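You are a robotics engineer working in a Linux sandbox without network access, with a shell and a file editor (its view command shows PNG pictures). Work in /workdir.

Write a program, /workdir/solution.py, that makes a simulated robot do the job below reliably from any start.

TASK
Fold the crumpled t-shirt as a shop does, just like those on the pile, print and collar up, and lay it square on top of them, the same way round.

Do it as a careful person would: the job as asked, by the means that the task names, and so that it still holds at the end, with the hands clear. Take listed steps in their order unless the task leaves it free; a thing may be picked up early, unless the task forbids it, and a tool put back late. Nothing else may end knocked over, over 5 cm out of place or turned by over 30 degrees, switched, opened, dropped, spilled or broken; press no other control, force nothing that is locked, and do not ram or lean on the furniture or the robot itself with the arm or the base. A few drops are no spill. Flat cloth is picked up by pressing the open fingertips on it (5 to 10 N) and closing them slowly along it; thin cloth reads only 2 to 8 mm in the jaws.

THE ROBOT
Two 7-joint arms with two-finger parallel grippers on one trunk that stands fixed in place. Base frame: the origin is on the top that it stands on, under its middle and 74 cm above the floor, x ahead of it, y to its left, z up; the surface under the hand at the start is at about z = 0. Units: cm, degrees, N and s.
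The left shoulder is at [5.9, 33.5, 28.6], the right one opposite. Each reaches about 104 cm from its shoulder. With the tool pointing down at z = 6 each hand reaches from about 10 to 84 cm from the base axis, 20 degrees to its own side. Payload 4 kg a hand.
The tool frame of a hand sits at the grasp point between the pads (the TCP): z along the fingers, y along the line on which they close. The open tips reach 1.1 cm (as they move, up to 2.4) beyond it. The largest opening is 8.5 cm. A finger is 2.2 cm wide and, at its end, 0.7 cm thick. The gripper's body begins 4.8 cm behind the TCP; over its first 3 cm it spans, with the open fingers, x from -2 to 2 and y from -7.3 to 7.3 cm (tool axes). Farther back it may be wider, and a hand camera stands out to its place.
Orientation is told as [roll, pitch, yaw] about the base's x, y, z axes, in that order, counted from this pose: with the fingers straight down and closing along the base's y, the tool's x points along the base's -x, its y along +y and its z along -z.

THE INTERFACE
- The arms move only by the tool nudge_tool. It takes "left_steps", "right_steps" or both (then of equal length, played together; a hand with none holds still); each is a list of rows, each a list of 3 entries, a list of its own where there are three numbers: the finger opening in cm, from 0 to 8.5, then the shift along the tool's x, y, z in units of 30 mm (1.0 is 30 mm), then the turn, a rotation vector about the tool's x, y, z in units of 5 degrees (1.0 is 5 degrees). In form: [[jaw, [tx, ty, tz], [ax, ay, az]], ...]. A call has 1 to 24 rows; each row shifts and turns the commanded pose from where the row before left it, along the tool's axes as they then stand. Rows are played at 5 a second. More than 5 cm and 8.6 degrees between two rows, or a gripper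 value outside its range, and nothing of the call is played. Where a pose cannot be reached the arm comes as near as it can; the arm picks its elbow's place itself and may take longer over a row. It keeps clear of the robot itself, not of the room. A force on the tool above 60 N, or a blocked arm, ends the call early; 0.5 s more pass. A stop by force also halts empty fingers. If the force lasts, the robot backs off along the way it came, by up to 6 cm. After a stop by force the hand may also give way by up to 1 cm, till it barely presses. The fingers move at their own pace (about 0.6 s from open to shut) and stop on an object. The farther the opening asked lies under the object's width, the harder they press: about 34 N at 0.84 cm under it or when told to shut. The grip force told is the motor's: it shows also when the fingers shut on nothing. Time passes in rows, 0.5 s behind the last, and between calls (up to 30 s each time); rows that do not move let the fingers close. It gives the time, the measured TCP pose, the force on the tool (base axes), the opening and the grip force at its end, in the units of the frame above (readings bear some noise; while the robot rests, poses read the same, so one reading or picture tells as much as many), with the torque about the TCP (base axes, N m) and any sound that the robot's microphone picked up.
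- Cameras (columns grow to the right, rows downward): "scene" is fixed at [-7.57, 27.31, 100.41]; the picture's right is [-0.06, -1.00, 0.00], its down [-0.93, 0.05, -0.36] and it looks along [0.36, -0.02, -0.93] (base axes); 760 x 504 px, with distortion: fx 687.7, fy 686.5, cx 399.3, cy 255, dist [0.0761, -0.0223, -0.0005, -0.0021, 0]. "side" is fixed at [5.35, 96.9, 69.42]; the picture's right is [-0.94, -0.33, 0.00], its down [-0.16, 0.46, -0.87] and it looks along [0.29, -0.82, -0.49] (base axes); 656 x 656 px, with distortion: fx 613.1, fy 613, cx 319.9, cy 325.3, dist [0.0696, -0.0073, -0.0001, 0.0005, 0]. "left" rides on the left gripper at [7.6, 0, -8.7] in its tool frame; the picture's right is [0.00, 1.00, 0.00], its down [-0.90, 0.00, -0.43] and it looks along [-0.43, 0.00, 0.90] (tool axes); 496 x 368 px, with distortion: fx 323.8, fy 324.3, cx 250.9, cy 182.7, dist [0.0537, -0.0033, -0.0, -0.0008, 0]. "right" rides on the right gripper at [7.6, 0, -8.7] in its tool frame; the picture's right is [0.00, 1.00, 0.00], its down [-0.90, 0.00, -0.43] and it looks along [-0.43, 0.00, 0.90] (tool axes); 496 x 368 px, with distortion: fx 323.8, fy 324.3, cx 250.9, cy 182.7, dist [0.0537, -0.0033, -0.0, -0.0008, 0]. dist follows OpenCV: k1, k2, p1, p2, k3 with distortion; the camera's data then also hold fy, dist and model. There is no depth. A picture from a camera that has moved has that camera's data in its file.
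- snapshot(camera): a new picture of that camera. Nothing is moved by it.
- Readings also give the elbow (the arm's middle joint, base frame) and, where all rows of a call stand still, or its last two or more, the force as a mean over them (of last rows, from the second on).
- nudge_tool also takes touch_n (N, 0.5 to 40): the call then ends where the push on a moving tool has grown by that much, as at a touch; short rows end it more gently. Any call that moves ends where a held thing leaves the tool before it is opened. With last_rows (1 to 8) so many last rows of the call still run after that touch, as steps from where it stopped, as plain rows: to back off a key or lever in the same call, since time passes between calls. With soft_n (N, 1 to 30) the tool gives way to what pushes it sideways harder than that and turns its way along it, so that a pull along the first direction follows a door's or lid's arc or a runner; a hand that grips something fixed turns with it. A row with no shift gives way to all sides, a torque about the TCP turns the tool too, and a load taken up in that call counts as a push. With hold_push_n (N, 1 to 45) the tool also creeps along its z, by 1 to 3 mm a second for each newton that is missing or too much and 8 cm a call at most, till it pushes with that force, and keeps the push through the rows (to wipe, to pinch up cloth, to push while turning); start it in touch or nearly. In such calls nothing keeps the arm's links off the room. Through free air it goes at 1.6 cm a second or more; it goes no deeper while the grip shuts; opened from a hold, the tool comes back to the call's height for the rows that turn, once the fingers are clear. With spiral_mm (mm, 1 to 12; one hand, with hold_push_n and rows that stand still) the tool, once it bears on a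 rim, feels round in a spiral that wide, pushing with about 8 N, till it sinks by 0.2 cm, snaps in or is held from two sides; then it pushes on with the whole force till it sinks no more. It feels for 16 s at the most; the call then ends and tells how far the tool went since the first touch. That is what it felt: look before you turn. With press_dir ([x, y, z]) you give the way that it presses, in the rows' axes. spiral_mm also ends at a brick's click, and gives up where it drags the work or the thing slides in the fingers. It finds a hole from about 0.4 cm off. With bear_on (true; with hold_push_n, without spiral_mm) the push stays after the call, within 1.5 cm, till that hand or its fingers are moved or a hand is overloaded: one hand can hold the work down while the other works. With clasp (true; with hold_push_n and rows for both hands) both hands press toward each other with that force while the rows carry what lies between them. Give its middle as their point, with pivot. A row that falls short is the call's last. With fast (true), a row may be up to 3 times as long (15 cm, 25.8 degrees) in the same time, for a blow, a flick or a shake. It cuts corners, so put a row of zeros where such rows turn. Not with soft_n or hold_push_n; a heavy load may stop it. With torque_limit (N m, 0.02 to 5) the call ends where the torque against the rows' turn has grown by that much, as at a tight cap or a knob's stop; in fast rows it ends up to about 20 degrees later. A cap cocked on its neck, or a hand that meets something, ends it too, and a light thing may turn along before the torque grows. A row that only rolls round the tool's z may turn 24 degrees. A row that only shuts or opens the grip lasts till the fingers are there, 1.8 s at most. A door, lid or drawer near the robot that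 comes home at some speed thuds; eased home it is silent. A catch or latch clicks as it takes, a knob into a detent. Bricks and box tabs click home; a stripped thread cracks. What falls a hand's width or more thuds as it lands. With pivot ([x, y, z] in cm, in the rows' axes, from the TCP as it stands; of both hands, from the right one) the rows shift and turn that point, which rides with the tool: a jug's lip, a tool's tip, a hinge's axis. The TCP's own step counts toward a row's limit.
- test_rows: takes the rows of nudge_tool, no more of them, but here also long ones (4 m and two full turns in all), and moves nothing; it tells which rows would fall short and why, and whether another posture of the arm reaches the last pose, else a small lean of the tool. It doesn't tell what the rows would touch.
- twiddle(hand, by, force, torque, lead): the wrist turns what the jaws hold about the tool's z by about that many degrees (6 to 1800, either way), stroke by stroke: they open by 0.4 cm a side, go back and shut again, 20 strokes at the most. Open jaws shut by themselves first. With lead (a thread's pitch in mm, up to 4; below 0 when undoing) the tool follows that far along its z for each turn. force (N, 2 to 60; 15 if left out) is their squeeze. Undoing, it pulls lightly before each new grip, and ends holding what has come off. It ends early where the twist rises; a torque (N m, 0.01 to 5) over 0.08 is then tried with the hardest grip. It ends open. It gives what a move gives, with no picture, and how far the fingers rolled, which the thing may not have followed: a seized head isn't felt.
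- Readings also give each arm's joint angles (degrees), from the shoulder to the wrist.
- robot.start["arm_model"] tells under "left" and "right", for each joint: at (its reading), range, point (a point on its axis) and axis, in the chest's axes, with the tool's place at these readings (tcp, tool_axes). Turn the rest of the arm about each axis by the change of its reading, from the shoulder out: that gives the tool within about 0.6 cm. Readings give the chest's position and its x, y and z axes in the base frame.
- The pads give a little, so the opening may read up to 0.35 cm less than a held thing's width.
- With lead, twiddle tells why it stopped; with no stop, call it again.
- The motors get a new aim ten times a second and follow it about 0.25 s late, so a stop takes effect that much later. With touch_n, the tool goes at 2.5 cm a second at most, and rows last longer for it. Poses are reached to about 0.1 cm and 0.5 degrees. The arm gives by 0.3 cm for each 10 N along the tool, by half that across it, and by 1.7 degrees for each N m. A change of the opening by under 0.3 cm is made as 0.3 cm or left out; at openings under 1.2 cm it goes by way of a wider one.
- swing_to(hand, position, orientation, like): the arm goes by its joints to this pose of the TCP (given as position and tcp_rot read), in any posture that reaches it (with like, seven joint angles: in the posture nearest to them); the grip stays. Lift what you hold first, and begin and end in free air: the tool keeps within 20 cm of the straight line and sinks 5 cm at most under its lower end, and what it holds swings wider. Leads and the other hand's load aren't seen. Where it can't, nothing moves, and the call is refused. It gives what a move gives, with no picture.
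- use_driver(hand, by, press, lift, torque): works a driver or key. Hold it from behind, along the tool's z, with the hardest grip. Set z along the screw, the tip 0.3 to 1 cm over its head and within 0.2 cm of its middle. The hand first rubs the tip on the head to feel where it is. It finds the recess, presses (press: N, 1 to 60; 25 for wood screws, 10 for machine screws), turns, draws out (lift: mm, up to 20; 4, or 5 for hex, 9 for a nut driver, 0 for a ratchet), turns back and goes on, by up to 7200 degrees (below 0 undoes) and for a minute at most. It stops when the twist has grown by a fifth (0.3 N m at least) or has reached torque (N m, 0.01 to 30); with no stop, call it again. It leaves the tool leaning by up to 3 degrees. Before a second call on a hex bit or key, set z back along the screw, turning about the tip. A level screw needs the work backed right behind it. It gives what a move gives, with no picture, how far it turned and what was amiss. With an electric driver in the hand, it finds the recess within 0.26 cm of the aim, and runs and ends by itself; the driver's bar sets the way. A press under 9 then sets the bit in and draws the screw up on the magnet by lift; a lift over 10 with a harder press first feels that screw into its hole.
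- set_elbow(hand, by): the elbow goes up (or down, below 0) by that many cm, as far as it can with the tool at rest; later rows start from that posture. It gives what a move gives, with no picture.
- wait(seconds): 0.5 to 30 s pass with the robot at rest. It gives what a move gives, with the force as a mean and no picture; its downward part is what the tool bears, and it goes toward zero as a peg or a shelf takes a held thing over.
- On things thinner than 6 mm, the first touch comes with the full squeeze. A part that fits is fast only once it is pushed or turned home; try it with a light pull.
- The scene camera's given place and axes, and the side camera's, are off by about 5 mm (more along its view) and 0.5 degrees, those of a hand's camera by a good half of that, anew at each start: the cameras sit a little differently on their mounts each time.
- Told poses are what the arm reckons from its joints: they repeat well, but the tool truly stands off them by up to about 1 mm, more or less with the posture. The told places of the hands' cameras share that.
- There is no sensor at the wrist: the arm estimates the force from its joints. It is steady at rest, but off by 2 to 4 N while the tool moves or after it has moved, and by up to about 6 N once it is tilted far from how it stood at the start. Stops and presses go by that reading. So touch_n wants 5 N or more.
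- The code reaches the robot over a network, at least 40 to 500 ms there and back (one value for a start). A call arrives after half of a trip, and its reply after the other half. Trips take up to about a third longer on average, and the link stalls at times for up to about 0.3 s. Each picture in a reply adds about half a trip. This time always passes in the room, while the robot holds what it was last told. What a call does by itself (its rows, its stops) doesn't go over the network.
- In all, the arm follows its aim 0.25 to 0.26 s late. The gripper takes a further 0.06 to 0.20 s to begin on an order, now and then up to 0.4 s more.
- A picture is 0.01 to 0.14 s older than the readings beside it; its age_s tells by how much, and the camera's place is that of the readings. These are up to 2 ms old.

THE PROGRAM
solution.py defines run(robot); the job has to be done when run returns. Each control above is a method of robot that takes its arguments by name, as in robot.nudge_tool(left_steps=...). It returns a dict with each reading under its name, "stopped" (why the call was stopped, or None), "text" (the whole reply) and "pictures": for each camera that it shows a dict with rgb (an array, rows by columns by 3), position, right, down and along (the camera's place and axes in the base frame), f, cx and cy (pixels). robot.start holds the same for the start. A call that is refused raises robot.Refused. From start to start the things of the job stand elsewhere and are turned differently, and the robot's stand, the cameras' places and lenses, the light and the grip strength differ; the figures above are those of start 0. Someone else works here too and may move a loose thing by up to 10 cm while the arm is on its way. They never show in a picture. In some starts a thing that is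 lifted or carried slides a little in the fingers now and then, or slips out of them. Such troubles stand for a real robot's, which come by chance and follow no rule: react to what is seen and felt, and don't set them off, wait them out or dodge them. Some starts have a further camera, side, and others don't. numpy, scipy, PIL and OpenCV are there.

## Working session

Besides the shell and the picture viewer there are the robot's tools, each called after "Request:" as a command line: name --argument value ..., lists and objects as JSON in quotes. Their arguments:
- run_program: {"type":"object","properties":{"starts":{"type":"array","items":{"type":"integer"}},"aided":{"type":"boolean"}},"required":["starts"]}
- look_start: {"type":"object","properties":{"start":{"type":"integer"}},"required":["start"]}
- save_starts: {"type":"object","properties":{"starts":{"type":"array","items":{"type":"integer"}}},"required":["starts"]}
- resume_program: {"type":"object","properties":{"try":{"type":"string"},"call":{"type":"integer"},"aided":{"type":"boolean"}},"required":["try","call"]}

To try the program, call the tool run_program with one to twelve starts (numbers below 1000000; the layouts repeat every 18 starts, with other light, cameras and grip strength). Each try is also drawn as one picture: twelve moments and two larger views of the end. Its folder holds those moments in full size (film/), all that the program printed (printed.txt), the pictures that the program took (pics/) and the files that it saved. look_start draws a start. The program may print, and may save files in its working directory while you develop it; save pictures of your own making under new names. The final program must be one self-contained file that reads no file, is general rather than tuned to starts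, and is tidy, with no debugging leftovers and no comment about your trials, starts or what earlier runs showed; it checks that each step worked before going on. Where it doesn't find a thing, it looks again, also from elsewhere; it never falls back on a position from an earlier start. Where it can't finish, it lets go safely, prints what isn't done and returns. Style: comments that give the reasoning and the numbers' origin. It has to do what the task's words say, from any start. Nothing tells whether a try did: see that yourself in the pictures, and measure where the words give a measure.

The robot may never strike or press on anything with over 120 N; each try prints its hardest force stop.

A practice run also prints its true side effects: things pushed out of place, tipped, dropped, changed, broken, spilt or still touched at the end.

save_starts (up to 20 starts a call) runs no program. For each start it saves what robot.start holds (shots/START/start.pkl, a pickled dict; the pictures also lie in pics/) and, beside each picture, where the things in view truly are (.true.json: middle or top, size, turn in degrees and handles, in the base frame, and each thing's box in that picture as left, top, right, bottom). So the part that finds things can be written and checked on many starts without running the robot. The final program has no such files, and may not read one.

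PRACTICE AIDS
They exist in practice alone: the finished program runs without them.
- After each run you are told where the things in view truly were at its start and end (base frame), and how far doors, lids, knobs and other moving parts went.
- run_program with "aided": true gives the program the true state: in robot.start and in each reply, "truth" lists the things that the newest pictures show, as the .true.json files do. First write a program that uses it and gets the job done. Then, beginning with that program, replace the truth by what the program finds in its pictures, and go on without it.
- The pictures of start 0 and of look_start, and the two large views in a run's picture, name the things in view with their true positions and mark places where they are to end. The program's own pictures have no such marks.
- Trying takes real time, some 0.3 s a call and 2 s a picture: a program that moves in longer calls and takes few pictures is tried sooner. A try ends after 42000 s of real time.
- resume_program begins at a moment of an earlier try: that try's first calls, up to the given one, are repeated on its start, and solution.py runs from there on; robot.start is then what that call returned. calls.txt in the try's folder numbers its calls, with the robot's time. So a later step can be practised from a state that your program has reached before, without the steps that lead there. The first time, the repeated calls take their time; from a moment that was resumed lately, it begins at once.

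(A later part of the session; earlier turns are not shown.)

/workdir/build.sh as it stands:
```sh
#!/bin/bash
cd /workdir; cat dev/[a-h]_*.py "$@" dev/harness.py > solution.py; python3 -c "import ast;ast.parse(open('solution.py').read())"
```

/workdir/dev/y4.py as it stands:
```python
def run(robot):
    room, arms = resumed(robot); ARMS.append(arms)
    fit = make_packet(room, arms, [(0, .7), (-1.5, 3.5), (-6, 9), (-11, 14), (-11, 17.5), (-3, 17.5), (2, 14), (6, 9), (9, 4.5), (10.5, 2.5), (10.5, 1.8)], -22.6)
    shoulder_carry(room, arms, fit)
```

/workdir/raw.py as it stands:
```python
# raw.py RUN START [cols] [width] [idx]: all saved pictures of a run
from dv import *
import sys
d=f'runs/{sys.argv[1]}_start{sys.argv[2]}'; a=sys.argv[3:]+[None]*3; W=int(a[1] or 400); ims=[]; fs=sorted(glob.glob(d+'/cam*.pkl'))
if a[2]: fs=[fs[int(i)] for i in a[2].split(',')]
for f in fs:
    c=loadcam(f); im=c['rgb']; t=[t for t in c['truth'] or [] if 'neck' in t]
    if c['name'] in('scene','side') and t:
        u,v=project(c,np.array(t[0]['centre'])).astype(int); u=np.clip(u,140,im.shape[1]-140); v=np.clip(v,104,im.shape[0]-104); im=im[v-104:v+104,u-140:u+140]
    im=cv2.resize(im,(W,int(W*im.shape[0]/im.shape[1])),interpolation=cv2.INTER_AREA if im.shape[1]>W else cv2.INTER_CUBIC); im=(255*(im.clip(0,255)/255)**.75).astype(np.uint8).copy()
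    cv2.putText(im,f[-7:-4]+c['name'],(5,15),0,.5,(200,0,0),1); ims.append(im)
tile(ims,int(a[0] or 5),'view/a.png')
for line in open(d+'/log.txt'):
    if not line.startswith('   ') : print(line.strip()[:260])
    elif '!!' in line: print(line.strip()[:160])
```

```bash
cd /workdir && cat dev/g_cloth.py
```

```text
# ---------------------------------------------------------------- handling cloth

CLOSE_ROWS = [1, 1, 1, .75, .5, .25, 0]  # three rows for the press to build up, then the slow closing


def pinch(arms, carry, opening):
    """Brings the hands to the start of their tracks and pinches the cloth there; True if all hold some."""
    arms.travel(carry.approach)
    arms.jaw.update({h: opening for h in carry.hands})
    # Aimed just over the cloth; the press itself finds it.
    arms.must_play({h: [(p + 3 * UP, R), (p, R)] for h, [(p, R)] in carry.paths(0, 1).items()})
    arms.work_jaws({h: [opening * part for part in CLOSE_ROWS] for h in carry.hands}, hold_push_n=7)
    weak = [h for h in holding(arms, carry.hands) if arms.state[h + '_finger_force'] < 12]
    if weak:
        arms.work_jaws({h: [0.35, 0] for h in weak})
    return holding(arms, carry.hands) == carry.hands


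def holding(arms, hands):
    """Empty jaws read 0; the thinnest pinch of this cloth reads 1.5 mm."""
    return [h for h in hands if arms.gap(h) > 0.09]


def let_go(arms, hands, away=(0, 0), opening=2.4):
    """Opens a little, so that the fingers do not shove the cloth, and draws them up and away."""
    arms.work_jaws({h: [opening] for h in hands})
    paths = {}
    for h in hands:
        p, R = arms.pose(h)
        back = -2 * R[:, 2] + at(away, 0)
        paths[h] = [(p + back, R), (p + back + max(4, APPROACH + TIP - 2 - p[2]) * UP, R)]
    arms.play(paths)


def carry_out(arms, carry, toward, opening):
    """Pinches, follows the tracks and lets go; True if the cloth was held all the way."""
    held = pinch(arms, carry, opening)
    if held:
        arms.must_play(carry.paths(1), stride=3)
        held = holding(arms, carry.hands) == carry.hands
    let_go(arms, carry.hands, held * heading(toward))
    return held


def set_down(arms, hand):
    """After a slip: the hand that still holds the shirt lowers it alone, well inside the table."""
    room, (p, R), tip = arms.room, arms.pose(hand), arms.tip(hand)
    lean = unit(-R[:2, 2]) * np.degrees(np.arccos(min(1, -R[2, 2])))
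    yaw = told_angles((leaned(0, lean) @ TOOL_DOWN).T @ R)[2]
    places = Chart(tip[:2], 40, 0.25).cells().reshape(-1, 2)
    cost = np.maximum(16 - np.min(room.elbow_room(places), 0), 0) + np.linalg.norm(places - tip[:2], axis=1) / 12
    for place in places[np.argsort(cost + room.ease.low(hand, places))[:40:4]]:
        over = at(place, tip[2])
        tips = np.vstack([np.linspace(tip, over, 4), np.linspace(over, at(place, 5), 5)[1:]])
        carry = Carry(room, [Track(hand, Way(tips, 0, 0), np.full(len(tips), yaw), lean)])
        if carry.slack > 0 and arms.find_ways(carry.rest, making_way=False) is not None:
            arms.travel(carry.rest)
            arms.play(carry.paths(1))
            break
    let_go(arms, [hand])


class Ease:
    """Maps of how far a hand must lean to work at a place: on the table, and at the height of a hanging shirt."""

    def __init__(self, room):
        self.chart, self.maps = Chart((10, 0), 96, 0.25), {}
        cells = self.chart.cells()
        near = room.elbow_room(cells)[1] > -16
        for hand, z in itertools.product(HANDS, (1, 42)):
            xy = cells[near]
            out, cost = unit(xy - SHOULDER[hand][:2]), np.full(len(xy), 20.)
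            for lean, side in itertools.product((0, -15, 15, -30, 30, -45, 45), (60, 180, 300)):
                R = leaned(bearing(out.T) + side, out * lean)
                room_left = slack(room, hand, joints_for(hand, np.c_[xy, np.full(len(xy), z)], R))
                cost = np.minimum(cost, (lean / (25 if z < 9 else 45)) ** 2 + np.maximum(2 - room_left, 0) ** 2)
            self.maps[hand, z] = np.full(near.shape, 20.)
            self.maps[hand, z][near] = cost

    def low(self, hand, xy):
        return self.chart.read(self.maps[hand, 1], np.atleast_2d(xy))

    def high(self, hand, xy):
        return self.chart.read(self.maps[hand, 42], np.atleast_2d(xy))

    def both(self, left, right):
        """For the two hands at once; the left had better be on the left."""
        crossed = abs(wrap(bearing(np.atleast_2d(right - left).T) + 90))
        return self.low('left', left) + self.low('right', right) + (np.maximum(crossed - 70, 0) / 40) ** 2

    def pair(self, first, second):
        return np.minimum(self.both(first, second), self.both(second, first))


class Lay:
    """Lifting the shirt by one or two points till it hangs, and laying it out by drawing it over the table.
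    The lay's own frame has its origin where the hands end, and y toward where they go.

    points, closings: where the jaws pinch, and along which bearings they close.
    out: the bearing from the cloth to the held edge. Drawn that way, the shirt keeps its face up.
    span: the hands' distance with the edge taut; felt by force unless `known`.
    shape: the outline, in the lay's frame, that the cloth will have; its last `spare` cm need no room.
    lean: how far the hands had best lean ahead at the end, to let the pinched pleat lie down."""
    TOP = 8  # index of the point at which the shirt hangs and is stretched
    DRAG = 5  # how far the far end is drawn over the table, which pulls out its folds

    def __init__(self, points, closings, out, span, shape, flips=(False, True), known=False, splay=None,
                 lean=0, play=30, spare=0):
        self.points, self.closings, self.out, self.span = np.array(points), closings, out, span
        self.flips, self.known, self.splay, self.lean, self.play = flips, known, splay, lean, play
        self.shape = np.minimum(shape, (99, 2))
        self.depth, self.two = -self.shape[:, 1].min(), len(points) == 2
        needed, chart = np.maximum(self.shape, (-99, spare - self.depth)), Chart(self.shape.mean(0), 40, 0.2)
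        self.cover = np.vstack([chart.cells()[chart.fill(needed)], needed])
        self.run = self.depth + self.DRAG - spare / 2

    def ways(self, end, toward, flip):
        n, turn = heading(toward), wrap(toward - self.out - 180 * flip)
        middle, edge = self.points.mean(0), self.points[-1] - self.points[0]
        apart = np.linalg.norm(edge)
        height, top = self.depth + 3, end - n * self.run
        over = middle - heading(self.out) * self.depth / 3 + 0.15 * (top - middle)
        loose = (min(apart, self.span) - 1 if self.known else np.clip(apart, 20, 0.75 * self.span)) if self.two else 0
        # Columns: the middle of the held edge, its height, the hands' distance, the part of the turn made.
        keys = np.array([[*middle, 0.5, apart, 0], [*(0.85 * middle + 0.15 * over), 7, 0.7 * apart + 0.3 * loose, 0],
                         [*over, 0.85 * height, loose, 0.15], [*top, height, loose, 1], [*top, height, self.span, 1],
                         [*end, 1.5, self.span, 1]])
        steps = np.array([0, 1, 4, 7, self.TOP, 14])
        index = np.arange(steps[-1] + 1)
        rows = np.array([np.interp(index, steps, column) for column in keys.T]).T
        along = heading(bearing(edge) + turn * rows[:, 4]).T * rows[:, 3:4] / 2
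        wish = np.interp(index, (self.TOP + 1, 13), (0, self.lean))[:, None] * n
        ways = []
        for sign, closing in zip((-1, 1), self.closings):
            turns = turn * rows[:, 4]
            if self.splay:  # a crumpled corner is untwisted till it points out of the cloth
                into = bearing(-n * heading(self.splay)[0] - sign * unit(along[-1]) * heading(self.splay)[1])
                turns = turns + wrap(into - closing - turn) * np.minimum(index / 5, 1)
            ways.append(Way(np.c_[rows[:, :2] + sign * along, rows[:, 2]], turns, closing, self.play, wish))
        return ways

    def placements(self, room, merit):
        """(cost, end, toward, flip, hands), those with the most room and the least turning first."""
        ends = np.array([(x, y) for x in range(-60, 91, 3) for y in range(-90, 91, 3)], float)
        ends = ends[np.min(room.elbow_room(ends), 0) > 1]
        ease, options, line = room.ease, [], bearing(self.points[-1] - self.points[0])
        far = self.cover[:, 1].min()
        landing = self.cover[self.cover[:, 1] < far + 8] - (0, self.DRAG)
        for toward in room.angle + np.arange(0, 360, 15):
            n, axes = heading(toward), turn2(toward - 90)
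            blocked, edge = room.elbow_room(ends[:, None] + self.cover @ axes.T)
            start = room.elbow_room(ends[:, None] + landing @ axes.T)[0]
            cost = 7 * (np.maximum(3 - blocked, 0) ** 2).mean(1) + 2 * (np.maximum(6 - edge, 0) ** 2).mean(1) ** 0.8 \
                + 0.2 * (np.maximum(1 - start, 0) ** 2).mean(1) + (merit(ends, toward) if merit else 0)
            for flip, hands in itertools.product(self.flips, itertools.permutations(HANDS, len(self.points))):
                turn = wrap(toward - self.out - 180 * flip)
                total, half = cost + (turn / 150) ** 2, heading(line + turn) * self.span / 2
                for hand, sign, point in zip(hands, (-1, 1), self.points):
                    total = total + ease.low(hand, ends + sign * half) + ease.low(hand, point) \
                        + ease.high(hand, ends + sign * half - n * self.run)
                if self.two:  # the left hand had better stay on the left all through the turn
                    crossed = abs(wrap(line + np.linspace(0, turn, 5) + (90 if hands[0] == 'left' else -90)))
                    total = total + ((np.maximum(crossed - 70, 0) / 40) ** 2)[[0, -1]].sum() + 20 * (crossed.max() > 150)
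                options += [(total[i], ends[i], toward, flip, hands) for i in np.argsort(total)[:25]]
        return sorted(options, key=lambda o: o[0])

    def plan(self, arms, merit=None, check=None):
        """`merit` adds what comes next to the cost of the placements; `check` does so thoroughly for the few
        that are tried. True if one was found."""
        room, best, tried, checked = arms.room, None, [], 0
        for cost, end, toward, flip, hands in self.placements(room, merit):
            if any((flip, hands) == o[2:] and np.linalg.norm(end - o[0]) + abs(wrap(toward - o[1])) / 3 < 8 for o in tried):
                continue
            if len(tried) >= 45 or checked >= 10 or (best and (cost + 2 > best[0] or checked >= 6)):
                break
            tried.append((end, toward, flip, hands))
            ways = self.ways(end, toward, flip)
            curtain = np.linspace(ways[0].tips, ways[-1].tips, 9)[:, 3:, :2].reshape(-1, 1, 2)
            if (np.linalg.norm(curtain - [(0, 0), (6, 33), (6, -33)], axis=-1) < (5, 7, 7)).any():
                continue
            carry = plan_carry(room, ways, [hands], tries=2)
            if carry and arms.find_ways(carry.approach) is not None:
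                cost += carry.strain / 3 + (check(end, toward) if check else 0)
                checked += 1
                if cost < (best[0] if best else np.inf):
                    best = cost, carry, end, toward, flip
        if best:
            self.cost, self.carry, self.end, self.toward, self.flip = best
        return best is not None

    def perform(self, arms):
        """True if the shirt was held all the way. Leaves in `expected` the points where to look for it."""
        carry, hands = self.carry, self.carry.hands
        self.expected = self.covered(self.points.mean(0), self.out)
        if not pinch(arms, carry, 3.5):
            let_go(arms, hands)
            return False
        for first, end in ((1, self.TOP), (self.TOP, self.TOP + 1), (self.TOP + 1, None)):
            if first == self.TOP and self.two and not self.known:
                self.stretch(arms)
            else:
                arms.must_play(carry.paths(first, end), stride=3.2 if self.known and not end else 4.4)
            held = holding(arms, hands)
            if len(held) < len(hands):
                if held and end:
                    set_down(arms, held[0])
                else:
                    let_go(arms, hands)
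                self.expected = patch(arms.tip((held or hands)[0])[:2], 24)
                return False
        let_go(arms, hands, heading(self.toward))
        self.expected = self.covered(self.end, self.toward)
        return True

    def covered(self, end, toward):
        middle = self.cover.mean(0)
        xy = end + (middle + 1.12 * (np.vstack([self.cover, self.shape]) - middle)) @ turn2(toward - 90).T
        return np.c_[xy, np.zeros(len(xy))]

    def stretch(self, arms):
        """Apart till the edge is taut; the stop comes 0.25 s late, and that much is given back."""
        carry = self.carry
        arms.play(carry.paths(self.TOP, self.TOP + 1), stride=1.5, touch_n=5)
        apart = arms.tip(carry.hands[1]) - arms.tip(carry.hands[0])
        held = np.linalg.norm(apart) - (2 if arms.state['stopped'] else 0)
        note('span %.1f' % held)  #DBG
        for t, sign in zip(carry.tracks, (1, -1)):
            t.tips[self.TOP:] += sign * unit(apart) * (self.span - held) / 2


def edge_ways(points, out, rows, play=0):
    """Ways for two points of a taut edge. The rows tell x, y and z of its middle and the bearing that it faces;
    the hands lean ahead by 22 degrees at the end, to let the pinched pleat lie down."""
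    rows, half = np.array(rows), (points[1] - points[0]) / 2
    index, turns = np.arange(len(rows)), rows[:, 3] - out
    halves = np.array([turn2(t) @ (half + 0.2 * unit(half) * (i > 0)) for i, t in enumerate(turns)])
    wish = np.interp(index, index[[-5, -2]], (0, 22))[:, None] * heading(rows[:, 3]).T
    return [Way(np.c_[rows[:, :2] + sign * halves, rows[:, 2]], turns, out, play, wish) for sign in (-1, 1)]


def straight(start, out, profile):
    return [[*(start + ahead * heading(out)), z, out] for ahead, z in profile]


def tuck_ways(points, out, drag):
    """Folding a flap under: lifted by the fold line and inward, the flap is drawn in; brought down outward,
    the body rolls over it. The flap on the other side stays on the table, whose weight keeps it shut."""
    return edge_ways(points, out, straight(points.mean(0), out, [
        (0, .5), (-1.5, 3), (-5, 7), (-8.5, 11.5), (-12.5, 16), (-9.5, 12.5), (-7 + .3 * drag, 9.5), (-4 + .6 * drag, 6),
        (-1.5 + .8 * drag, 3.5), (drag - .8, 2), (drag - .8, 1.2)]), play=15)


class Tow:
    """The last fold and the way to the pile. The cloth takes no crease, so the side folds spring open wherever
    they hang free. Two hands therefore hold the fold line only so high that both ends still rest on the table,
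    like a tent; they take it round to the pile's collar side and draw it straight up on to the pile, whose edge
    combs the lower half flat."""
    HEIGHT = 13  # twice the pile's height
    ARM = 10  # how far behind the hands the part lies that rests on the table; the tent turns about it
    FOOT = np.array(list(itertools.product((-9, 0, 9), (ARM, 4, -3.5))))  # the tent's ground plan round that point
    TUCK = [(0, .7), (-1.5, 3.5), (-6, 9), (-11, 14.5), (-5, 14.5), (1, 13.5)]
    CLIMB = [(8, 8), (2, 7), (-4, 5), (-9.2, 2.8), (-9.2, 2)]  # along the pile and above it; the fold ends 2.5 cm ahead

    def __init__(self, points, out):
        self.points, self.out = np.array(points), out
        self.lift = straight(self.points.mean(0), out, self.TUCK)
        self.pivot = np.array(self.lift[-1][:2]) - self.ARM * heading(out)

    def courses(self, room):
        """(cost, rows) of ways to the front of the pile, the best first: clear of things, with little sliding sideways."""
        pile, found, t = room.pile, [], np.linspace(0, 1, 11)
        side, final = np.sign(pile.local(self.pivot)[0]), self.out + wrap(pile.collar + 180 - self.out)
        for gap, corner, middle, late in itertools.product((13, 11.5, 10), (None, (20, 18), (14, 22)),
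                                                           final + side * np.arange(0, -101, -25), (1, 0.6)):
            goal = pile.world((0, pile.size[1] / 2 + gap))
            stops = np.array([self.pivot] + ([pile.world((side * corner[0], corner[1]))] if corner else []) + [goal])
            length = np.r_[0, np.cumsum(np.linalg.norm(np.diff(stops, axis=0), axis=1))]
            done = np.minimum(t / (1 - 0.4 * late), 1) * length[-1]
            pivots = np.array([np.interp(done, length, column) for column in stops.T]).T
            facing = np.interp(t, (0, 0.3, 0.6, 1), (self.out, middle, middle, final))
            blocked, edge = room.elbow_room(np.array([p + self.FOOT @ turn2(a - 90).T for p, a in zip(pivots, facing)]))
            steps = np.diff(pivots, axis=0)
            sliding = (np.linalg.norm(steps, axis=1) * (wrap(bearing(steps.T) - facing[1:]) / 90) ** 2).sum()
            cost = (np.maximum(1 - blocked, 0) ** 2).sum() / 12 + (np.maximum(1 - edge, 0) ** 2).sum() / 12 \
                + sliding / 12 + length[-1] / 40 + abs(np.diff(facing)).sum() / 90
            found.append((cost, np.c_[pivots + self.ARM * heading(facing).T, np.full(len(t), self.HEIGHT), facing][1:]))
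        return sorted(found, key=lambda c: c[0])

    def plan(self, room, tries=3):
        pile, tried = room.pile, []
        for cost, rows in self.courses(room):
            if any(abs(rows - other).max(0) @ (1, 1, 0, 0.2) < 6 for other in tried):
                continue
            tried.append(rows)
            climb = [[*pile.world((0, y)), pile.top + z, rows[-1, 3]] for y, z in self.CLIMB]
            self.carry = plan_carry(room, edge_ways(self.points, self.out, np.vstack([self.lift, rows, climb])), tries=4)
            if self.carry:
                self.cost = cost + self.carry.strain / 3
                return True
            if len(tried) >= tries:
                break
        return False
```

```bash
cd /workdir && cat dev/h_job.py dev/x4.py dev/harness.py; cat runs/019_start17/log.txt | cut -c1-400 | tail -40; python3 raw.py 019 17 4 420
```

```text
# ---------------------------------------------------------------- choosing the next step

SIDES = (-1, 1)
FOLD_AT = 8.5  # where the side folds are pinched; they bulge out to the pile's half width of 9.45
HALF_AT = -21.5  # where the cross fold is pinched: the pile's length below the collar, less the fold's bulge
V = dict(side='shoulder', fold=8.5)  #DBG


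def note(*what):  #DBG
    pass  #DBG


def tip_lay(shirt, place):
    """By the one tip near this place; whatever then trails is a corner of the shirt."""
    tip, into = shirt.tip_near(place)
    return Lay([tip + 2.8 * into], [bearing(into)], bearing(-into), 0,
               np.array([(-3, 2), (3, 2), (11, -22), (9, -43), (-9, -43), (-11, -22)]), flips=(False,), play=45, spare=6)


def corner_lay(shirt, places, span, depth):
    """By the two tips near these places, whichever corners they are."""
    tips, intos = zip(*(shirt.tip_near(p) for p in places))
    points = [tip + 2.8 * into for tip, into in zip(tips, intos)]
    out = bearing(points[1] - points[0]) + 90
    out += 180 * ((shirt.centre - np.mean(points, 0)) @ heading(out) > 0)
    shape = np.array([(-span / 2, 1), (span / 2, 1), (17, -8), (15, -depth), (-15, -depth), (-17, -8)])
    return Lay(points, [bearing(into) for into in intos], out, span, shape, splay=60, spare=max(depth - 34, 4))


class SideLay(Lay):
    """A lay by two points along one side, upper one first. `grips` tells them on the pattern, so that it is
    known how the shirt will lie."""

    def __init__(self, fit, grips, closings, span, flip, points=None, **options):
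        points = fit.world(grips) if points is None else np.array(points)
        side = np.sign(grips[0][0])
        out = bearing(points[0] - points[1]) - 90 * side
        self.side, held = -side if flip else side, np.multiply(grips, (-1 if flip else 1, 1))
        self.middle, self.normal = held.mean(0), bearing(held[0] - held[1]) - 90 * self.side
        super().__init__(points, [out if c is None else c for c in closings], out, span,
                         (PATTERN - self.middle) @ turn2(self.normal - 90), flips=(flip,), spare=8, **options)

    def frame(self, end, toward):
        collar = toward + 90 - self.normal
        return Frame(end - turn2(collar - 90) @ self.middle, collar)


def opening_lay(fit, side, flip):
    """By the hem's corner and the shoulder or sleeve on one side, which lets all the rest fall open."""
    shirt = fit.shirt
    corner, inward = shirt.tip_near(fit.world((side * HALF_WIDTH, -LENGTH)), 6)
    hem = corner + 2.8 * inward
    shoulder = fit.shown((side * 8, -0.3), (side * 13.5, -2.8), (side * 18, -5.8)) > 0.8
    if shoulder and V['side'] != 'tip' and not (flip and V['side'] == 'shoulder'):
        grip = (side * 13, -4.8) if V['side'] == 'shoulder' else (side * 18, -8)
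        upper, closing = fit.world(grip), None
    else:
        tip, into = shirt.tip_near(fit.world((side * 24, -10)), 5)
        grip, upper, closing = (side * 21.5, -11), tip + 2.8 * into, bearing(into)
    return SideLay(fit, [grip, (side * 14, -39)], [closing, bearing(inward)], 38, flip, [upper, hem], lean=0 if flip else 20)


def fold_line(fit, x):
    """Where the line x is pinched: just inside the shoulder seam and the hem."""
    return np.array([(x, fit.end_at(1, x) - 2.8), (x, fit.end_at(-1, x) + 2.8)])


def folding_lay(fit, x):
    """By the line x: its flap hangs behind the body and ends up under it, and the other side falls open."""
    grips = fold_line(fit, x)
    return SideLay(fit, grips, [None, None], np.linalg.norm(grips[0] - grips[1]) + 0.4, False, known=True, lean=22, play=15)


def plan_tuck(room, frame, grips):
    return plan_carry(room, tuck_ways(frame.world(grips), frame.collar - 90 * np.sign(grips[0][0]), 1.5))


def tow_from(frame, middle=0.):
    return Tow(frame.world([(middle - 6.8, HALF_AT), (middle + 6.8, HALF_AT)]), frame.collar + 180)


def towing_cost(room, frame):
    """Roughly how awkward the way to the pile is for a shirt that lies so; the hands keep their sides all along."""
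    pile = room.pile
    order = min(SIDES, key=lambda s: room.ease.both(pile.world((-7 * s, 0)), pile.world((7 * s, 0))))
    way = pile.world((0, 24)) - frame.world((0, 0))
    length = np.linalg.norm(way, axis=-1)
    return (room.ease.both(frame.world((-7 * order, HALF_AT)), frame.world((7 * order, HALF_AT))) + length / 40
            + length / 25 * (wrap(bearing(way.T) - frame.collar - 180) / 120) ** 2)


def plan_opening(arms, lay):
    """Placed so that the first fold is in reach, and has the shirt half turned toward the pile already."""
    room = arms.room

    def merit(ends, toward):
        frame = lay.frame(ends, toward)
        return 0.3 * np.minimum(towing_cost(room, frame), 12) + sum(
            0.5 * room.ease.pair(frame.world((s * FOLD_AT, -3.6)), frame.world((s * FOLD_AT, -38.4))) for s in SIDES)

    return lay.plan(arms, merit)


def plan_folding(arms, lay):
    """Placed so that the second fold and the way to the pile are both possible."""
    room, second = arms.room, [(-lay.side * FOLD_AT, y) for y in (-3.6, -38.4)]

    def merit(ends, toward):
        frame = lay.frame(ends, toward)
        return room.ease.pair(*map(frame.world, second)) + towing_cost(room, frame)

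    def check(end, toward):
        frame = lay.frame(end, toward)
        tuck, tow = plan_tuck(room, frame, second), tow_from(frame)
        return tuck.strain / 3 + tow.cost / 2 + 2 * max(0.8 - tuck.slack, 0) if tuck and tow.plan(room, tries=2) else np.inf

    return lay.plan(arms, merit, check)


class Job:
    """Looks at the shirt, takes the step that its state calls for, and looks again."""
    ROUNDS = 22  # a run without mishap takes 6 to 8

    def __init__(self, arms):
        self.arms, self.room = arms, arms.room
        self.last, self.blind, self.relaid = None, 0, 0

    def look(self, points):
        return see_shirt(self.arms, points, 0.8)

    def run(self):
        arms, room = self.arms, self.room
        expected = patch(survey(arms), 20)
        room.waiting = {h: drawn_in(room, h, arms.joints(h)) for h in HANDS}
        room.ease = Ease(room)
        for _ in range(self.ROUNDS):
            shirt = self.look(expected)
            fit = Fit(shirt)
            expected = self.fold(fit) if shirt.print else None
            if expected is True:
                return
            if expected is None:
                expected = self.spread(fit)
        raise Trouble('the shirt would not lie flat')

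    def perform(self, lay, kind):
        note('LAY', kind, 'cost %.1f' % lay.cost, lay.end, round(lay.toward), 'flip', lay.flip, lay.carry.hands, 'strain %.1f slack %.1f' % (lay.carry.strain, lay.carry.slack))  #DBG
        held = lay.perform(self.arms)
        note('held', held)  #DBG
        self.last = (kind, lay, [self.ends(lay)][0]) if held else None
        return lay.expected

    @staticmethod
    def ends(lay):
        return [t.tips[-1, :2] for t in lay.carry.tracks]

    def spread(self, fit):
        """One step toward a shirt that lies open and face up."""
        arms, shirt = self.arms, fit.shirt
        edges = {s: fit.shown((s * HALF_WIDTH, -20), (s * HALF_WIDTH, 3 - LENGTH), within=1.8) for s in SIDES}
        neck = fit.shown((-9, -0.7), (-5.2, 1), (0, 0), (5.2, 1), (9, -0.7), within=1.8)
        blue = shirt.blue.sum() / shirt.chart.scale ** 2
        note('agreement %.2f neck %.2f' % (fit.agreement, neck), {s: round(e, 2) for s, e in edges.items()})  #DBG
        if shirt.area > 700 and fit.agreement > 0.3:
            # With the neck folded over, a little blue is on that flap, and the body lies face down.
            flip = not (shirt.print or blue > (4 if neck > 0.6 else 40))
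            lays = [opening_lay(fit, s, flip) for s in SIDES if edges[s] > 0.7]
            lays = [lay for lay in lays if plan_opening(arms, lay)]
            if lays and self.relaid < 5:
                self.relaid += 1
                return self.perform(min(lays, key=lambda lay: lay.cost), 'side')
        kind, _, ends = self.last or (None, None, None)
        hull = cv2.convexHull(shirt.outline.astype(np.float32))[:, 0]
        if kind == 'tip':
            lay = corner_lay(shirt, [ends[0], hull[np.linalg.norm(hull - ends[0], axis=1).argmax()]], 48, 31)
            if lay.plan(arms):
                return self.perform(lay, 'pair')
        elif kind and self.blind < 2:
            # What hung lowest between two corners is a third one.
            below = abs((hull - ends[0]) @ turn2(90) @ unit(ends[1] - ends[0]))
            lay = corner_lay(shirt, [hull[below.argmax()], ends[0]], 42, 43)
            if lay.plan(arms):
                self.blind += 1
                return self.perform(lay, 'apex')
        self.blind = self.relaid = 0
        for place in sorted(hull, key=lambda p: -np.linalg.norm(p - shirt.centre))[::3]:
            lay = tip_lay(shirt, place)
            if lay.plan(arms, lambda ends, toward: 2 * self.room.ease.pair(ends, ends - 38 * heading(toward))):
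                return self.perform(lay, 'tip')
        raise Trouble('no corner of the shirt is within reach')

    def fold(self, fit):
        """One folding step for a shirt whose print shows; None if it does not lie well enough for any."""
        arms, room = self.arms, self.room
        narrow = [s for s in SIDES if all(5 < fit.side_at(s, y) < 12.8 for y in range(-6, -37, -3))]
        folds = fit.square_up(narrow) if narrow else {}
        skew = abs(wrap(fit.collar - fit.shirt.print[1]))

        def whole(x):
            return -2.6 < fit.end_at(1, x) < 2.5 and abs(fit.end_at(-1, x) + LENGTH) < 2.2

        folded = [s for s in narrow if skew < 10 and 7 < folds[s].min() and folds[s].max() < 11.3 and whole(6 * s)]
        flat = [s for s in SIDES if min(fit.side_at(s, y) for y in range(-5, -37, -3)) > 13 and whole(FOLD_AT * s)]
        note('FOLD?', 'folded', folded, 'flat', flat, 'skew %.1f' % skew, [np.round([fit.side_at(s, y) for y in range(-5, -39, -3)], 1).tolist() for s in SIDES], np.round([[fit.end_at(e, x) for x in (-8.5, -6, 0, 6, 8.5)] for e in (1, -1)], 1).tolist())  #DBG
        if len(folded) == 2:
            return self.stack(fit, (folds[1].mean() - folds[-1].mean()) / 2)
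        if folded and flat:
            grips = fold_line(fit, flat[0] * np.clip(2 * V['fold'] + 0.5 - folds[folded[0]].mean(), 7.6, 9.4))
            carry = plan_tuck(room, fit, grips)
            if carry and arms.find_ways(carry.approach) is not None:
                note('TUCK', grips.round(1).tolist(), carry.hands, 'strain %.1f slack %.1f' % (carry.strain, carry.slack))  #DBG
                carry_out(arms, carry, fit.collar - 90 * flat[0], 3.5)
                self.last = None
                return patch(fit.world((0, -20)), 24)
        lays = [folding_lay(fit, s * V['fold']) for s in flat] or [folding_lay(fit, s * (folds[s].mean() - 2)) for s in folded]
        lays = [lay for lay in lays if plan_folding(arms, lay)]
        return self.perform(min(lays, key=lambda lay: lay.cost), 'fold') if lays else None

    def stack(self, fit, middle):
        arms, room = self.arms, self.room
        note_pile(room, look_at(arms, patch(room.pile.centre, 16, room.pile.top), heights=(38, 44)))
        tow = tow_from(fit, middle)
        if not tow.plan(room, tries=8):
            raise Trouble('no way to the pile')
        note('TOW cost %.1f' % tow.cost, tow.carry.hands, 'strain %.1f slack %.1f' % (tow.carry.strain, tow.carry.slack), [t.leans[[0, -1]].round().tolist() for t in tow.carry.tracks])  #DBG
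        if not carry_out(arms, tow.carry, room.pile.collar + 180, 4.5):
            return patch(arms.tip(tow.carry.hands[0])[:2], 24)
        look_at(arms, patch(room.pile.centre, 16, room.pile.top + 2), heights=(38, 44))
        return True


def run(robot):
    Job(Arms(robot, Room())).run()


IDS = {4524:0,4508:1,5403:2,3779:3,3679:4,4477:5,5431:6,4182:7,4554:8,4551:9,4596:10,4594:11,4712:12,4515:13,4127:14,4560:15,4577:16,3880:17}
def note(*a): print(*a)
_n = [0]
_look = Job.look
def _logged(self, points):
    shirt = _look(self, points)
    t = [t for t in self.arms.robot.truth or [] if 'neck' in t]
    print('SEE', _n[0], 'area %.0f blue %.0f' % (shirt.area, shirt.blue.sum() / 16), t and [t[0][k] for k in ('lies_open', 'own_corners', 'neck', 'top_z')]); _n[0] += 1
    return shirt
Job.look = _logged
Job.ROUNDS = 10
_job = run
def run(robot):
    k = IDS.get(int(round(robot.start['left_position'][0] * 100)), 0)
    V.update(side=('shoulder', 'tip', 'mid')[k % 3])
    print('VARIANT', k, V)
    _job(robot)
    print('SEE end', robot.truth)


# ======== development harness (not part of the final program)
import time as _time, pickle as _pickle, traceback as _tb, sys as _sys, builtins as _bi
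_log = open('log.txt', 'w'); _t0 = _time.time(); _count = [0]
def print(*a):
    _log.write(' '.join(map(str, a)) + '\n'); _log.flush()
class _Spy:
    def __init__(s, r): s._r = r; s.start = r.start; s.Refused = r.Refused; s.truth = r.start.get('truth')
    def __getattr__(s, name):
        def call(**kw):
            _count[0] += 1
            try: l = getattr(s._r, name)(**kw)
            except s.Refused as e:
                _count[0] -= 1; print('   REFUSED', name, str(e)[:300]); raise
            if l.get('truth'): s.truth = l['truth']
            opts = {k: (len(v) if k.endswith('steps') else np.round(v).tolist() if k == 'like' else v) for k, v in kw.items() if k not in ('position', 'orientation')}
            print(f"   #{_count[0]} {name} {opts} t={l.get('t')} real={_time.time()-_t0:.0f} {l.get('stopped') or ''}")
            if 't' in l:
                for x in l['text'].splitlines():
                    if not x.startswith(('t:', 'left_', 'right_', 'chest')) and 'allow a turn' not in x: print('      !!', x)
                for h in HANDS:
                    if h + '_steps' in kw or kw.get('hand') == h:
                        print('       ', h, l[h + '_position'], l[h + '_tcp_rot'], 'F', l[h + '_force'], 'gap', l[h + '_finger_gap'], l[h + '_finger_force'], 'q', np.round(l[h + '_joint angles']).astype(int).tolist())
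                for t in l.get('truth') or []:
                    if 'neck' in t and name == 'nudge_tool': print('        truth', t['own_corners'], t['neck'], t['lies_open'], t['top_z'])
            return l
        return call
_picture = Arms.picture
def _saving_picture(self, name):
    cam = _picture(self, name)
    _pickle.dump(dict(cam, rgb=cam['rgb'].clip(0, 255).astype(np.uint8), hidden=np.packbits(cam['hidden']), truth=self.robot.truth, name=name), open('cam%03d.pkl' % _count[0], 'wb'))
    return cam
Arms.picture = _saving_picture
_run = run
def run(robot):
    try: _run(_Spy(robot))
    except Exception:
        print(_tb.format_exc()); _bi.print(_tb.format_exc()[-400:])
        truth [[14.6, -1.1, 1.6], [24.9, -2.5, 3.9], [23.5, -19.8, 17.7], [13.4, -10.9, 17.2]] [21.5, -14.7, 26.0] 0.25 28.7
   #33 nudge_tool {'right_steps': 2, 'left_steps': 2} t=314.2 real=425 
        left [19.97, -28.0, 28.49] [-0.3, 20.1, 24.8] F [-3.7, 8.3, -0.6] gap 0.4 34.2 q [60, 46, -18, 46, -7, 86, 82]
        right [11.16, -11.85, 28.55] [4.1, 8.2, -154.8] F [3.5, -6.2, 0.2] gap 0.48 26.1 q [70, -12, -15, 121, 7, 70, -62]
        truth [[13.0, -5.5, 1.6], [23.2, -8.0, 7.7], [20.0, -25.3, 17.6], [11.5, -14.6, 17.2]] [19.2, -19.4, 25.9] 0.25 28.6
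   #34 snapshot {'camera': 'scene'} t=None real=427 
   #35 snapshot {'camera': 'right'} t=None real=431 
   #36 nudge_tool {'right_steps': 5, 'left_steps': 5} t=316.1 real=458 
        left [26.86, -25.14, 22.26] [3.9, 8.5, 25.4] F [-4.0, 6.4, 0.3] gap 0.4 35.0 q [62, 51, -12, 44, 0, 88, 85]
        right [18.05, -8.46, 22.26] [8.0, 15.8, -153.8] F [4.5, -7.1, -0.7] gap 0.48 26.4 q [66, 0, -18, 127, 22, 53, -72]
        truth [[13.1, -4.7, 1.6], [23.2, -8.0, 7.7], [26.4, -22.9, 10.2], [19.5, -10.8, 10.8]] [26.4, -16.1, 20.4] 0.27 22.1
   #37 snapshot {'camera': 'scene'} t=None real=460 
   #38 snapshot {'camera': 'right'} t=None real=463 
   #39 nudge_tool {'right_steps': 7, 'left_steps': 7} t=318.5 real=499 
        left [34.13, -21.78, 10.14] [3.6, 8.2, 25.2] F [-2.5, 9.1, 1.2] gap 0.4 35.0 q [54, 56, -12, 56, 2, 72, 93]
        right [25.18, -5.04, 10.17] [7.6, 16.5, -154.2] F [5.0, -7.5, 0.6] gap 0.48 25.8 q [66, 22, -7, 132, 45, 28, -88]
        truth [[13.1, -4.7, 1.6], [23.3, -8.0, 7.0], [30.3, -21.1, 6.5], [22.3, -10.0, 7.4]] [33.6, -12.7, 8.3] 0.37 10.3
   #40 snapshot {'camera': 'scene'} t=None real=501 
   #41 snapshot {'camera': 'right'} t=None real=505 
   #42 nudge_tool {'right_steps': 1, 'left_steps': 1} t=320.9 real=536 
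        left [33.96, -21.57, 10.08] [4.1, 8.4, 25.4] F [-0.7, 1.7, -0.9] gap 4.52 0.0 q [54, 56, -12, 56, 2, 73, 93]
        right [25.2, -5.3, 10.14] [8.0, 16.5, -153.9] F [0.9, -1.1, -0.8] gap 4.48 0.1 q [66, 22, -6, 132, 46, 28, -88]
        truth [[13.1, -4.7, 1.6], [23.3, -8.0, 7.3], [30.3, -21.0, 6.3], [22.1, -9.9, 7.6]] [34.0, -12.1, 6.4] 0.38 10.3
   #43 nudge_tool {'right_steps': 2, 'left_steps': 2} t=321.9 real=540 
        left [34.55, -21.94, 16.42] [2.9, 8.1, 25.2] F [2.2, 1.8, -0.5] gap 4.52 0.0 q [54, 53, -13, 51, 2, 80, 93]
        right [24.5, -4.67, 16.24] [6.9, 17.1, -154.2] F [2.6, -1.4, -1.4] gap 4.48 0.1 q [61, 13, -13, 127, 33, 38, -75]
        truth [[13.1, -4.7, 1.6], [23.3, -8.0, 7.3], [30.3, -21.0, 6.3], [22.1, -9.9, 7.6]] [33.9, -12.1, 6.4] 0.38 10.3
   #44 swing_to {'hand': 'right', 'like': [60.0, -25.0, 0.0, 125.0, 0.0, 80.0, -38.0]} t=325.3 real=542 
        right [12.59, -21.65, 30.33] [0.0, -0.1, -157.6] F [2.0, -1.1, -0.7] gap 4.48 0.0 q [62, -25, 2, 125, 1, 80, -39]
   #45 swing_to {'hand': 'right', 'like': [-20.0, -25.0, 0.0, 125.0, 0.0, 80.0, -38.0]} t=329.7 real=544 
        right [18.38, -37.51, 30.32] [-0.1, -0.2, 122.3] F [1.4, -0.8, -0.4] gap 4.48 0.0 q [-20, -25, 0, 125, 0, 80, -37]
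   #46 swing_to {'hand': 'right', 'like': [-30.0, -10.0, 0.0, 100.0, 0.0, 90.0, 0.0]} t=332.4 real=546 
        right [26.85, -45.03, 39.11] [-0.1, -0.1, 150.0] F [1.1, -0.2, -1.3] gap 4.48 0.2 q [-28, -10, 2, 100, 0, 90, 0]
   #47 swing_to {'hand': 'left', 'like': [53.0, 29.0, 0.0, 61.0, -17.0, 92.0, 97.0]} t=334.2 real=547 
        left [29.55, -13.06, 35.66] [0.0, 17.3, 30.1] F [-0.7, 0.4, 0.2] gap 4.52 0.1 q [51, 30, -3, 61, -16, 92, 96]
   #48 nudge_tool {'left_steps': 1} t=335.4 real=548 
        left [29.52, -13.07, 35.59] [0.1, 17.3, 30.1] F [0.1, 0.1, 0.6] gap 8.53 0.1 q [51, 30, -3, 61, -16, 92, 96]
        truth [[13.1, -4.7, 1.6], [23.3, -8.0, 7.3], [30.3, -21.0, 6.3], [22.1, -9.9, 7.6]] [33.9, -12.1, 6.4] 0.38 10.3
   #49 snapshot {'camera': 'left'} t=None real=548 
END corners [[-10.6, 8.0], [-10.2, -17.1], [9.5, -9.9], [5.9, 10.6]] own [[-14.9, -6.7], [-7.6, 1.1], [7.1, 2.0], [-6.4, -0.8]] top 10.3 [([25.5, -15.4, 5.2], -65.0), ([25.4, -15.9, 3.1], -64.0), ([26.2, -16.1, 1.0], -67.0)]
SEE 0 area 782 blue 37 [0.54, [[24.9, 2.4, 0.2], [37.3, 1.2, 0.2], [35.4, 33.5, 0.1], [40.6, 33.0, 0.6]], [41.8, 40.4, 0.2], 3.2]
SHAPE [[9.6, 9.4, 9.7, 9.6, 9.4, 9.4, 9.4, 9.5, 9.5, 9.6, 9.8, 9.9, 9.8], [9.4, 9.7, 9.6, 9.5, 9.0, 8.9, 9.1, 9.3, 9.6, 9.7, 9.6, 10.0, 9.8]] [[-1.4, 0.1, -1.2, -0.2, -1.5], [-42.5, -42.5, -42.3, -41.5, -41.0]]
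own [[-5.9, -41.8], [6.4, -39.8], [-3.7, -9.0], [1.5, -8.2]] top 3.2
PLAN ['right', 'left'] 3.3376007066778706 0.1297127129961737
True
SEE 1 area 462 blue 39 [0.33, [[30.8, 24.7, 0.8], [43.9, 21.3, 0.7], [36.1, 21.4, 0.7], [36.3, 22.6, 1.0]], [38.1, 29.0, 0.2], 3.9]
print (array([35.01711988, 18.30721094]), 79, 4.554063320159912)
SHAPE [[11.0, 11.1, 10.7, 10.2, 10.2, 10.1, 10.2, 9.4, 0.0, 0.0, 0.0, 0.0, 0.0], [11.6, 11.6, 11.3, 10.7, 10.0, 9.5, 8.9, 7.7, 0.0, 0.0, 0.0, 0.0, 0.0]] [[-1.1, -0.1, -0.9, -0.0, -1.2], [-23.4, -22.5, -23.1, -23.2, -23.1]]
own [[-5.4, -6.7], [8.1, -7.6], [0.5, -9.0], [0.4, -7.7]] top 3.9
PLAN ['right', 'left'] 2.7090096819233036 1.0454132164293135 [[[-15.0, -13.0], [-18.0, 0.0]], [[15.0, 13.0], [9.0, 0.0]]]
True [0.4, 0.56]
END corners [[-10.6, 8.0], [-10.2, -17.1], [9.5, -9.9], [5.9, 10.6]] own [[-14.9, -6.7], [-7.6, 1.1], [7.1, 2.0], [-6.4, -0.8]] top 10.3 [([25.5, -15.4, 5.2], -65.0), ([25.4, -15.9, 3.1], -64.0), ([26.2, -16.1, 1.0], -67.0)]
```

View /workdir/view/a.png

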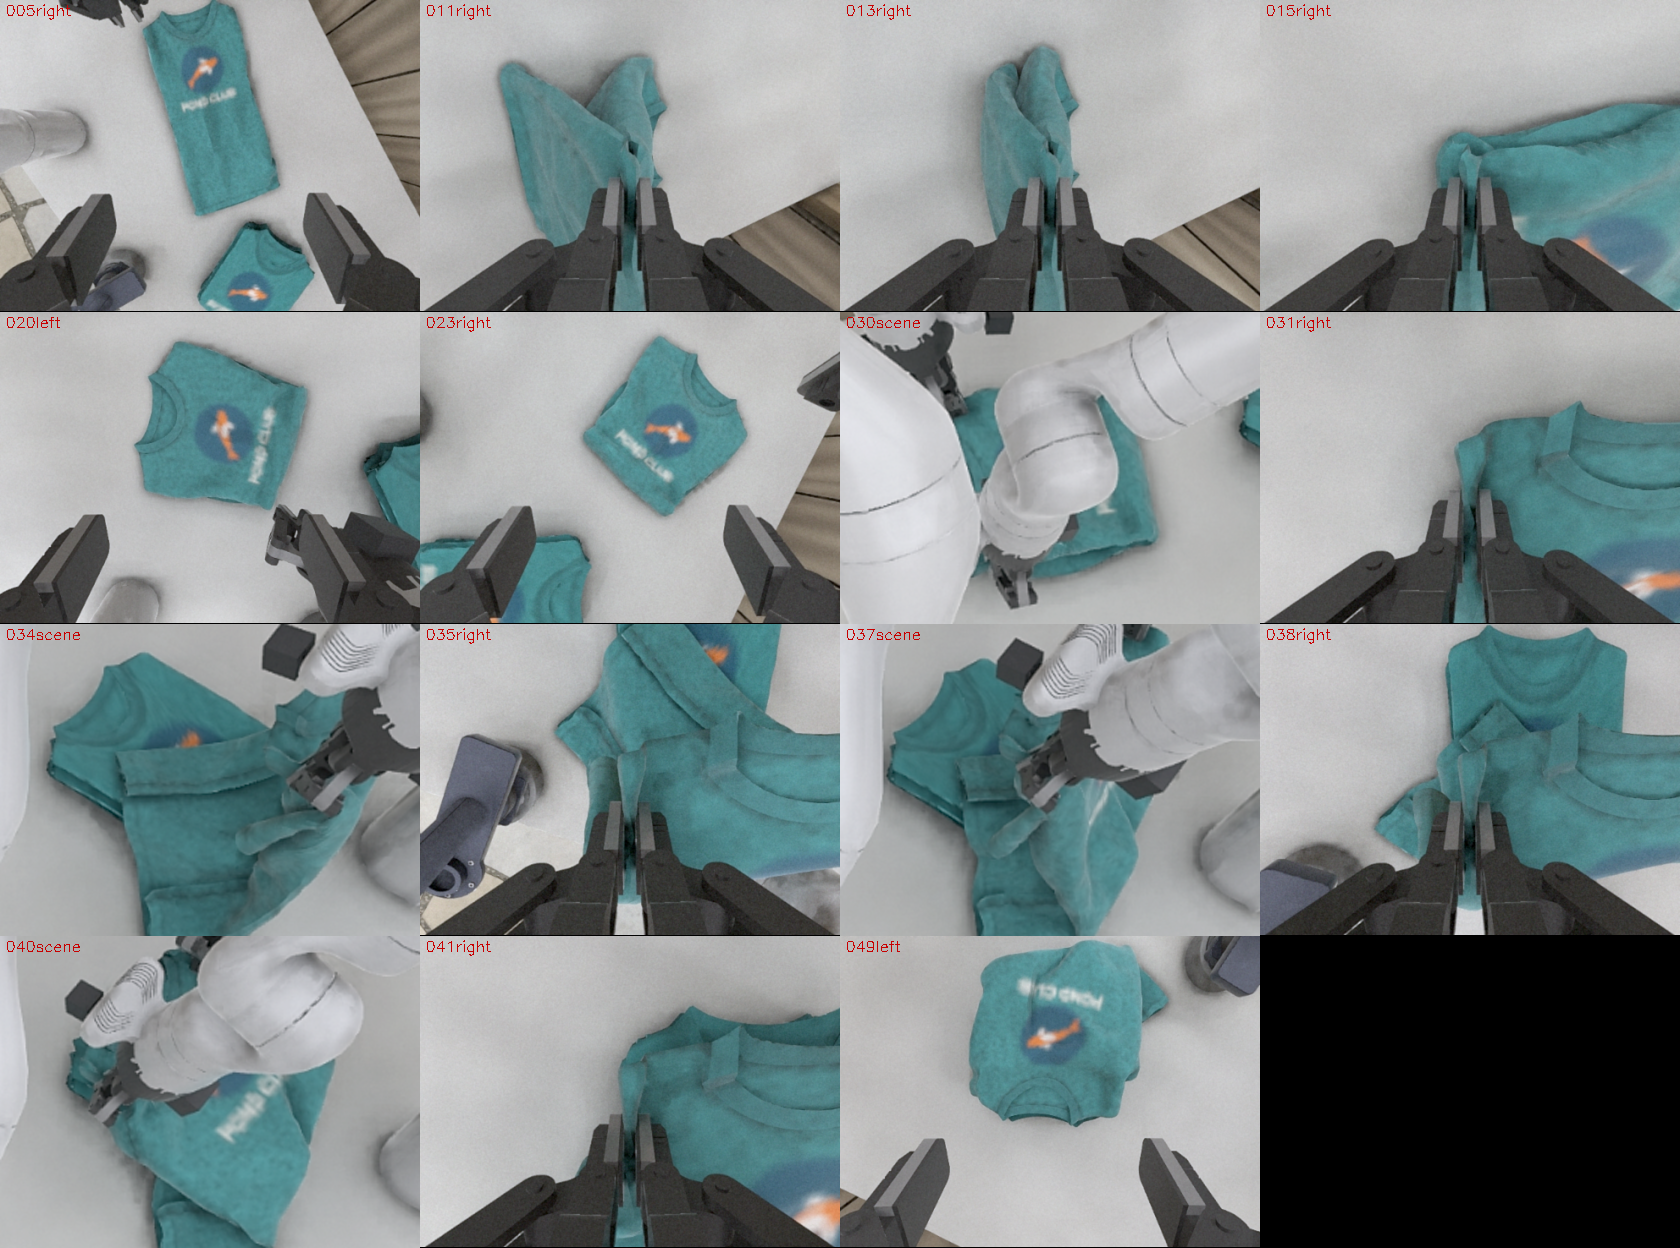

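```bash
cd /workdir && sed -i 's/-22.6)/-21.0)/; s/shoulder_carry(room, arms, fit)/shoulder_carry(room, arms, fit, y=-6.5, inset=3.2, opening=4.5)/' dev/y4.py && cat dev/y4.py && ./build.sh dev/r_state.py dev/y_lib.py dev/y4.py && grep -n "LAY\|SEE\|TUCK\|TOW\|FOLD" runs/016_start17/log.txt | cut -c1-260; grep -n "snapshot" runs/016_start17/log.txt | cut -c1-80
```

```text
def run(robot):
    room, arms = resumed(robot); ARMS.append(arms)
    fit = make_packet(room, arms, [(0, .7), (-1.5, 3.5), (-6, 9), (-11, 14), (-11, 17.5), (-3, 17.5), (2, 14), (6, 9), (9, 4.5), (10.5, 2.5), (10.5, 1.8)], -21.0)
    shoulder_carry(room, arms, fit, y=-6.5, inset=3.2, opening=4.5)
10:SEE 0 area 333 blue 0 [0.24, [[17.4, 8.0, 0.1], [15.0, 14.3, 0.1], [13.5, 18.2, 0.5], [21.0, 0.6, 0.1]], [17.6, 20.3, 0.1], 7.3]
12:LAY tip cost 0.3 [48. 18.] 285 flip False ['left'] strain 0.0 slack 1.5
50:SEE 1 area 529 blue 0 [0.37, [[42.7, 39.3, 0.2], [30.8, 51.6, 0.2], [33.5, 57.6, 1.2], [47.1, 17.1, 0.1]], [48.3, 40.8, 0.2], 5.0]
52:LAY pair cost 0.1 [51. 33.] 0 flip True ['right', 'left'] strain 0.1 slack 2.0
105:SEE 2 area 1009 blue 0 [0.69, [[24.7, 14.0, 1.8], [21.1, 43.7, 1.1], [51.5, 54.5, 1.0], [52.1, 13.4, 0.5]], [43.9, 33.8, 0.2], 3.6]
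107:LAY side cost 6.7 [39. 39.] 75 flip True ['right', 'left'] strain 3.4 slack 0.8
158:SEE 3 area 1218 blue 34 [0.84, [[27.2, 48.8, 1.3], [13.1, 24.1, 0.2], [34.3, 0.2, 0.5], [52.9, 35.9, 0.9]], [53.2, 15.9, 1.4], 3.6]
159:FOLD? folded [] flat [1] skew 2.2 [[6.4, 13.4, 19.1, 18.5, 15.8, 15.4, 15.2, 15.0, 14.8, 14.6, 14.5, 15.5], [17.9, 22.8, 24.5, 22.6, 20.0, 15.6, 15.7, 15.8, 15.8, 15.9, 15.9, 15.6]] [[-6.4, -5.2, -1.7, 0.3, -1.1], [-41.4, -41.3, -41.0, -40.8, -40.8]]
160:LAY fold cost 8.4 [45. 18.] 345 flip False ['left', 'right'] strain 3.2 slack 0.4
202:SEE 4 area 1032 blue 38 [0.7, [[18.7, 4.8, 1.3], [37.5, 1.2, 0.1], [35.9, 33.7, 0.1], [19.3, 38.8, 0.6]], [43.5, 39.6, 0.2], 3.2]
203:FOLD? folded [1] flat [-1] skew 1.7 [[18.7, 23.4, 23.3, 22.0, 20.4, 15.7, 15.5, 15.1, 15.0, 14.9, 14.9, 14.8], [8.9, 8.9, 8.9, 8.5, 8.1, 8.4, 8.4, 8.5, 8.5, 8.6, 8.9, 8.9]] [[-1.2, -0.4, -1.2, -0.2, -1.3], [-41.8, -41.7, -41.5, -41.3, -41.1]]
204:TUCK [[-8.9, -4.2], [-8.9, -39.0]] ['left', 'right'] strain 1.4 slack 1.3
235:SEE 5 area 783 blue 35 [0.54, [[24.9, 2.4, 0.2], [37.3, 1.2, 0.2], [35.4, 33.5, 0.1], [40.6, 33.0, 0.6]], [41.8, 40.4, 0.2], 3.2]
236:FOLD? folded [-1, 1] flat [] skew 1.6 [[9.4, 9.7, 9.7, 9.5, 9.4, 9.5, 9.4, 9.5, 9.6, 9.7, 9.9, 9.9], [9.6, 9.8, 9.7, 9.6, 8.8, 9.0, 9.3, 9.5, 9.7, 9.8, 9.9, 9.9]] [[-1.7, -0.6, -1.5, -0.8, -1.7], [-42.7, -42.8, -42.6, -41.9, -41.5]]
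240:TOW cost 3.8 ['right', 'left'] strain 4.3 slack 0.1 [[[8.0, -2.0], [-18.0, 9.0]], [[15.0, -4.0], [0.0, 0.0]]]
281:SEE end [{'name': 'teal t-shirt', 'centre': [24.3, -16.0, 7.2], 'corners': [[29.2, -2.5, 5.6], [11.4, -11.5, 8.2], [19.6, -28.7, 7.7], [37.6, -21.6, 5.4]], 'top_z': 9.3, 'own_corners': [[30.6, -6.4, 7.2], [35.7, -18.1, 7.2], [28.6, -12.6, 6.8], [29.1, -15.
4:   #2 snapshot {'camera': 'right'} t=None real=13 
9:   #5 snapshot {'camera': 'left'} t=None real=19 
49:   #19 snapshot {'camera': 'left'} t=None real=800 
98:   #33 snapshot {'camera': 'left'} t=None real=1639 
104:   #36 snapshot {'camera': 'right'} t=None real=1644 
151:   #49 snapshot {'camera': 'right'} t=None real=2256 
157:   #52 snapshot {'camera': 'left'} t=None real=2261 
201:   #65 snapshot {'camera': 'left'} t=None real=2558 
234:   #75 snapshot {'camera': 'right'} t=None real=2684 
239:   #77 snapshot {'camera': 'right'} t=None real=2687 
280:   #91 snapshot {'camera': 'left'} t=None real=3045 
```

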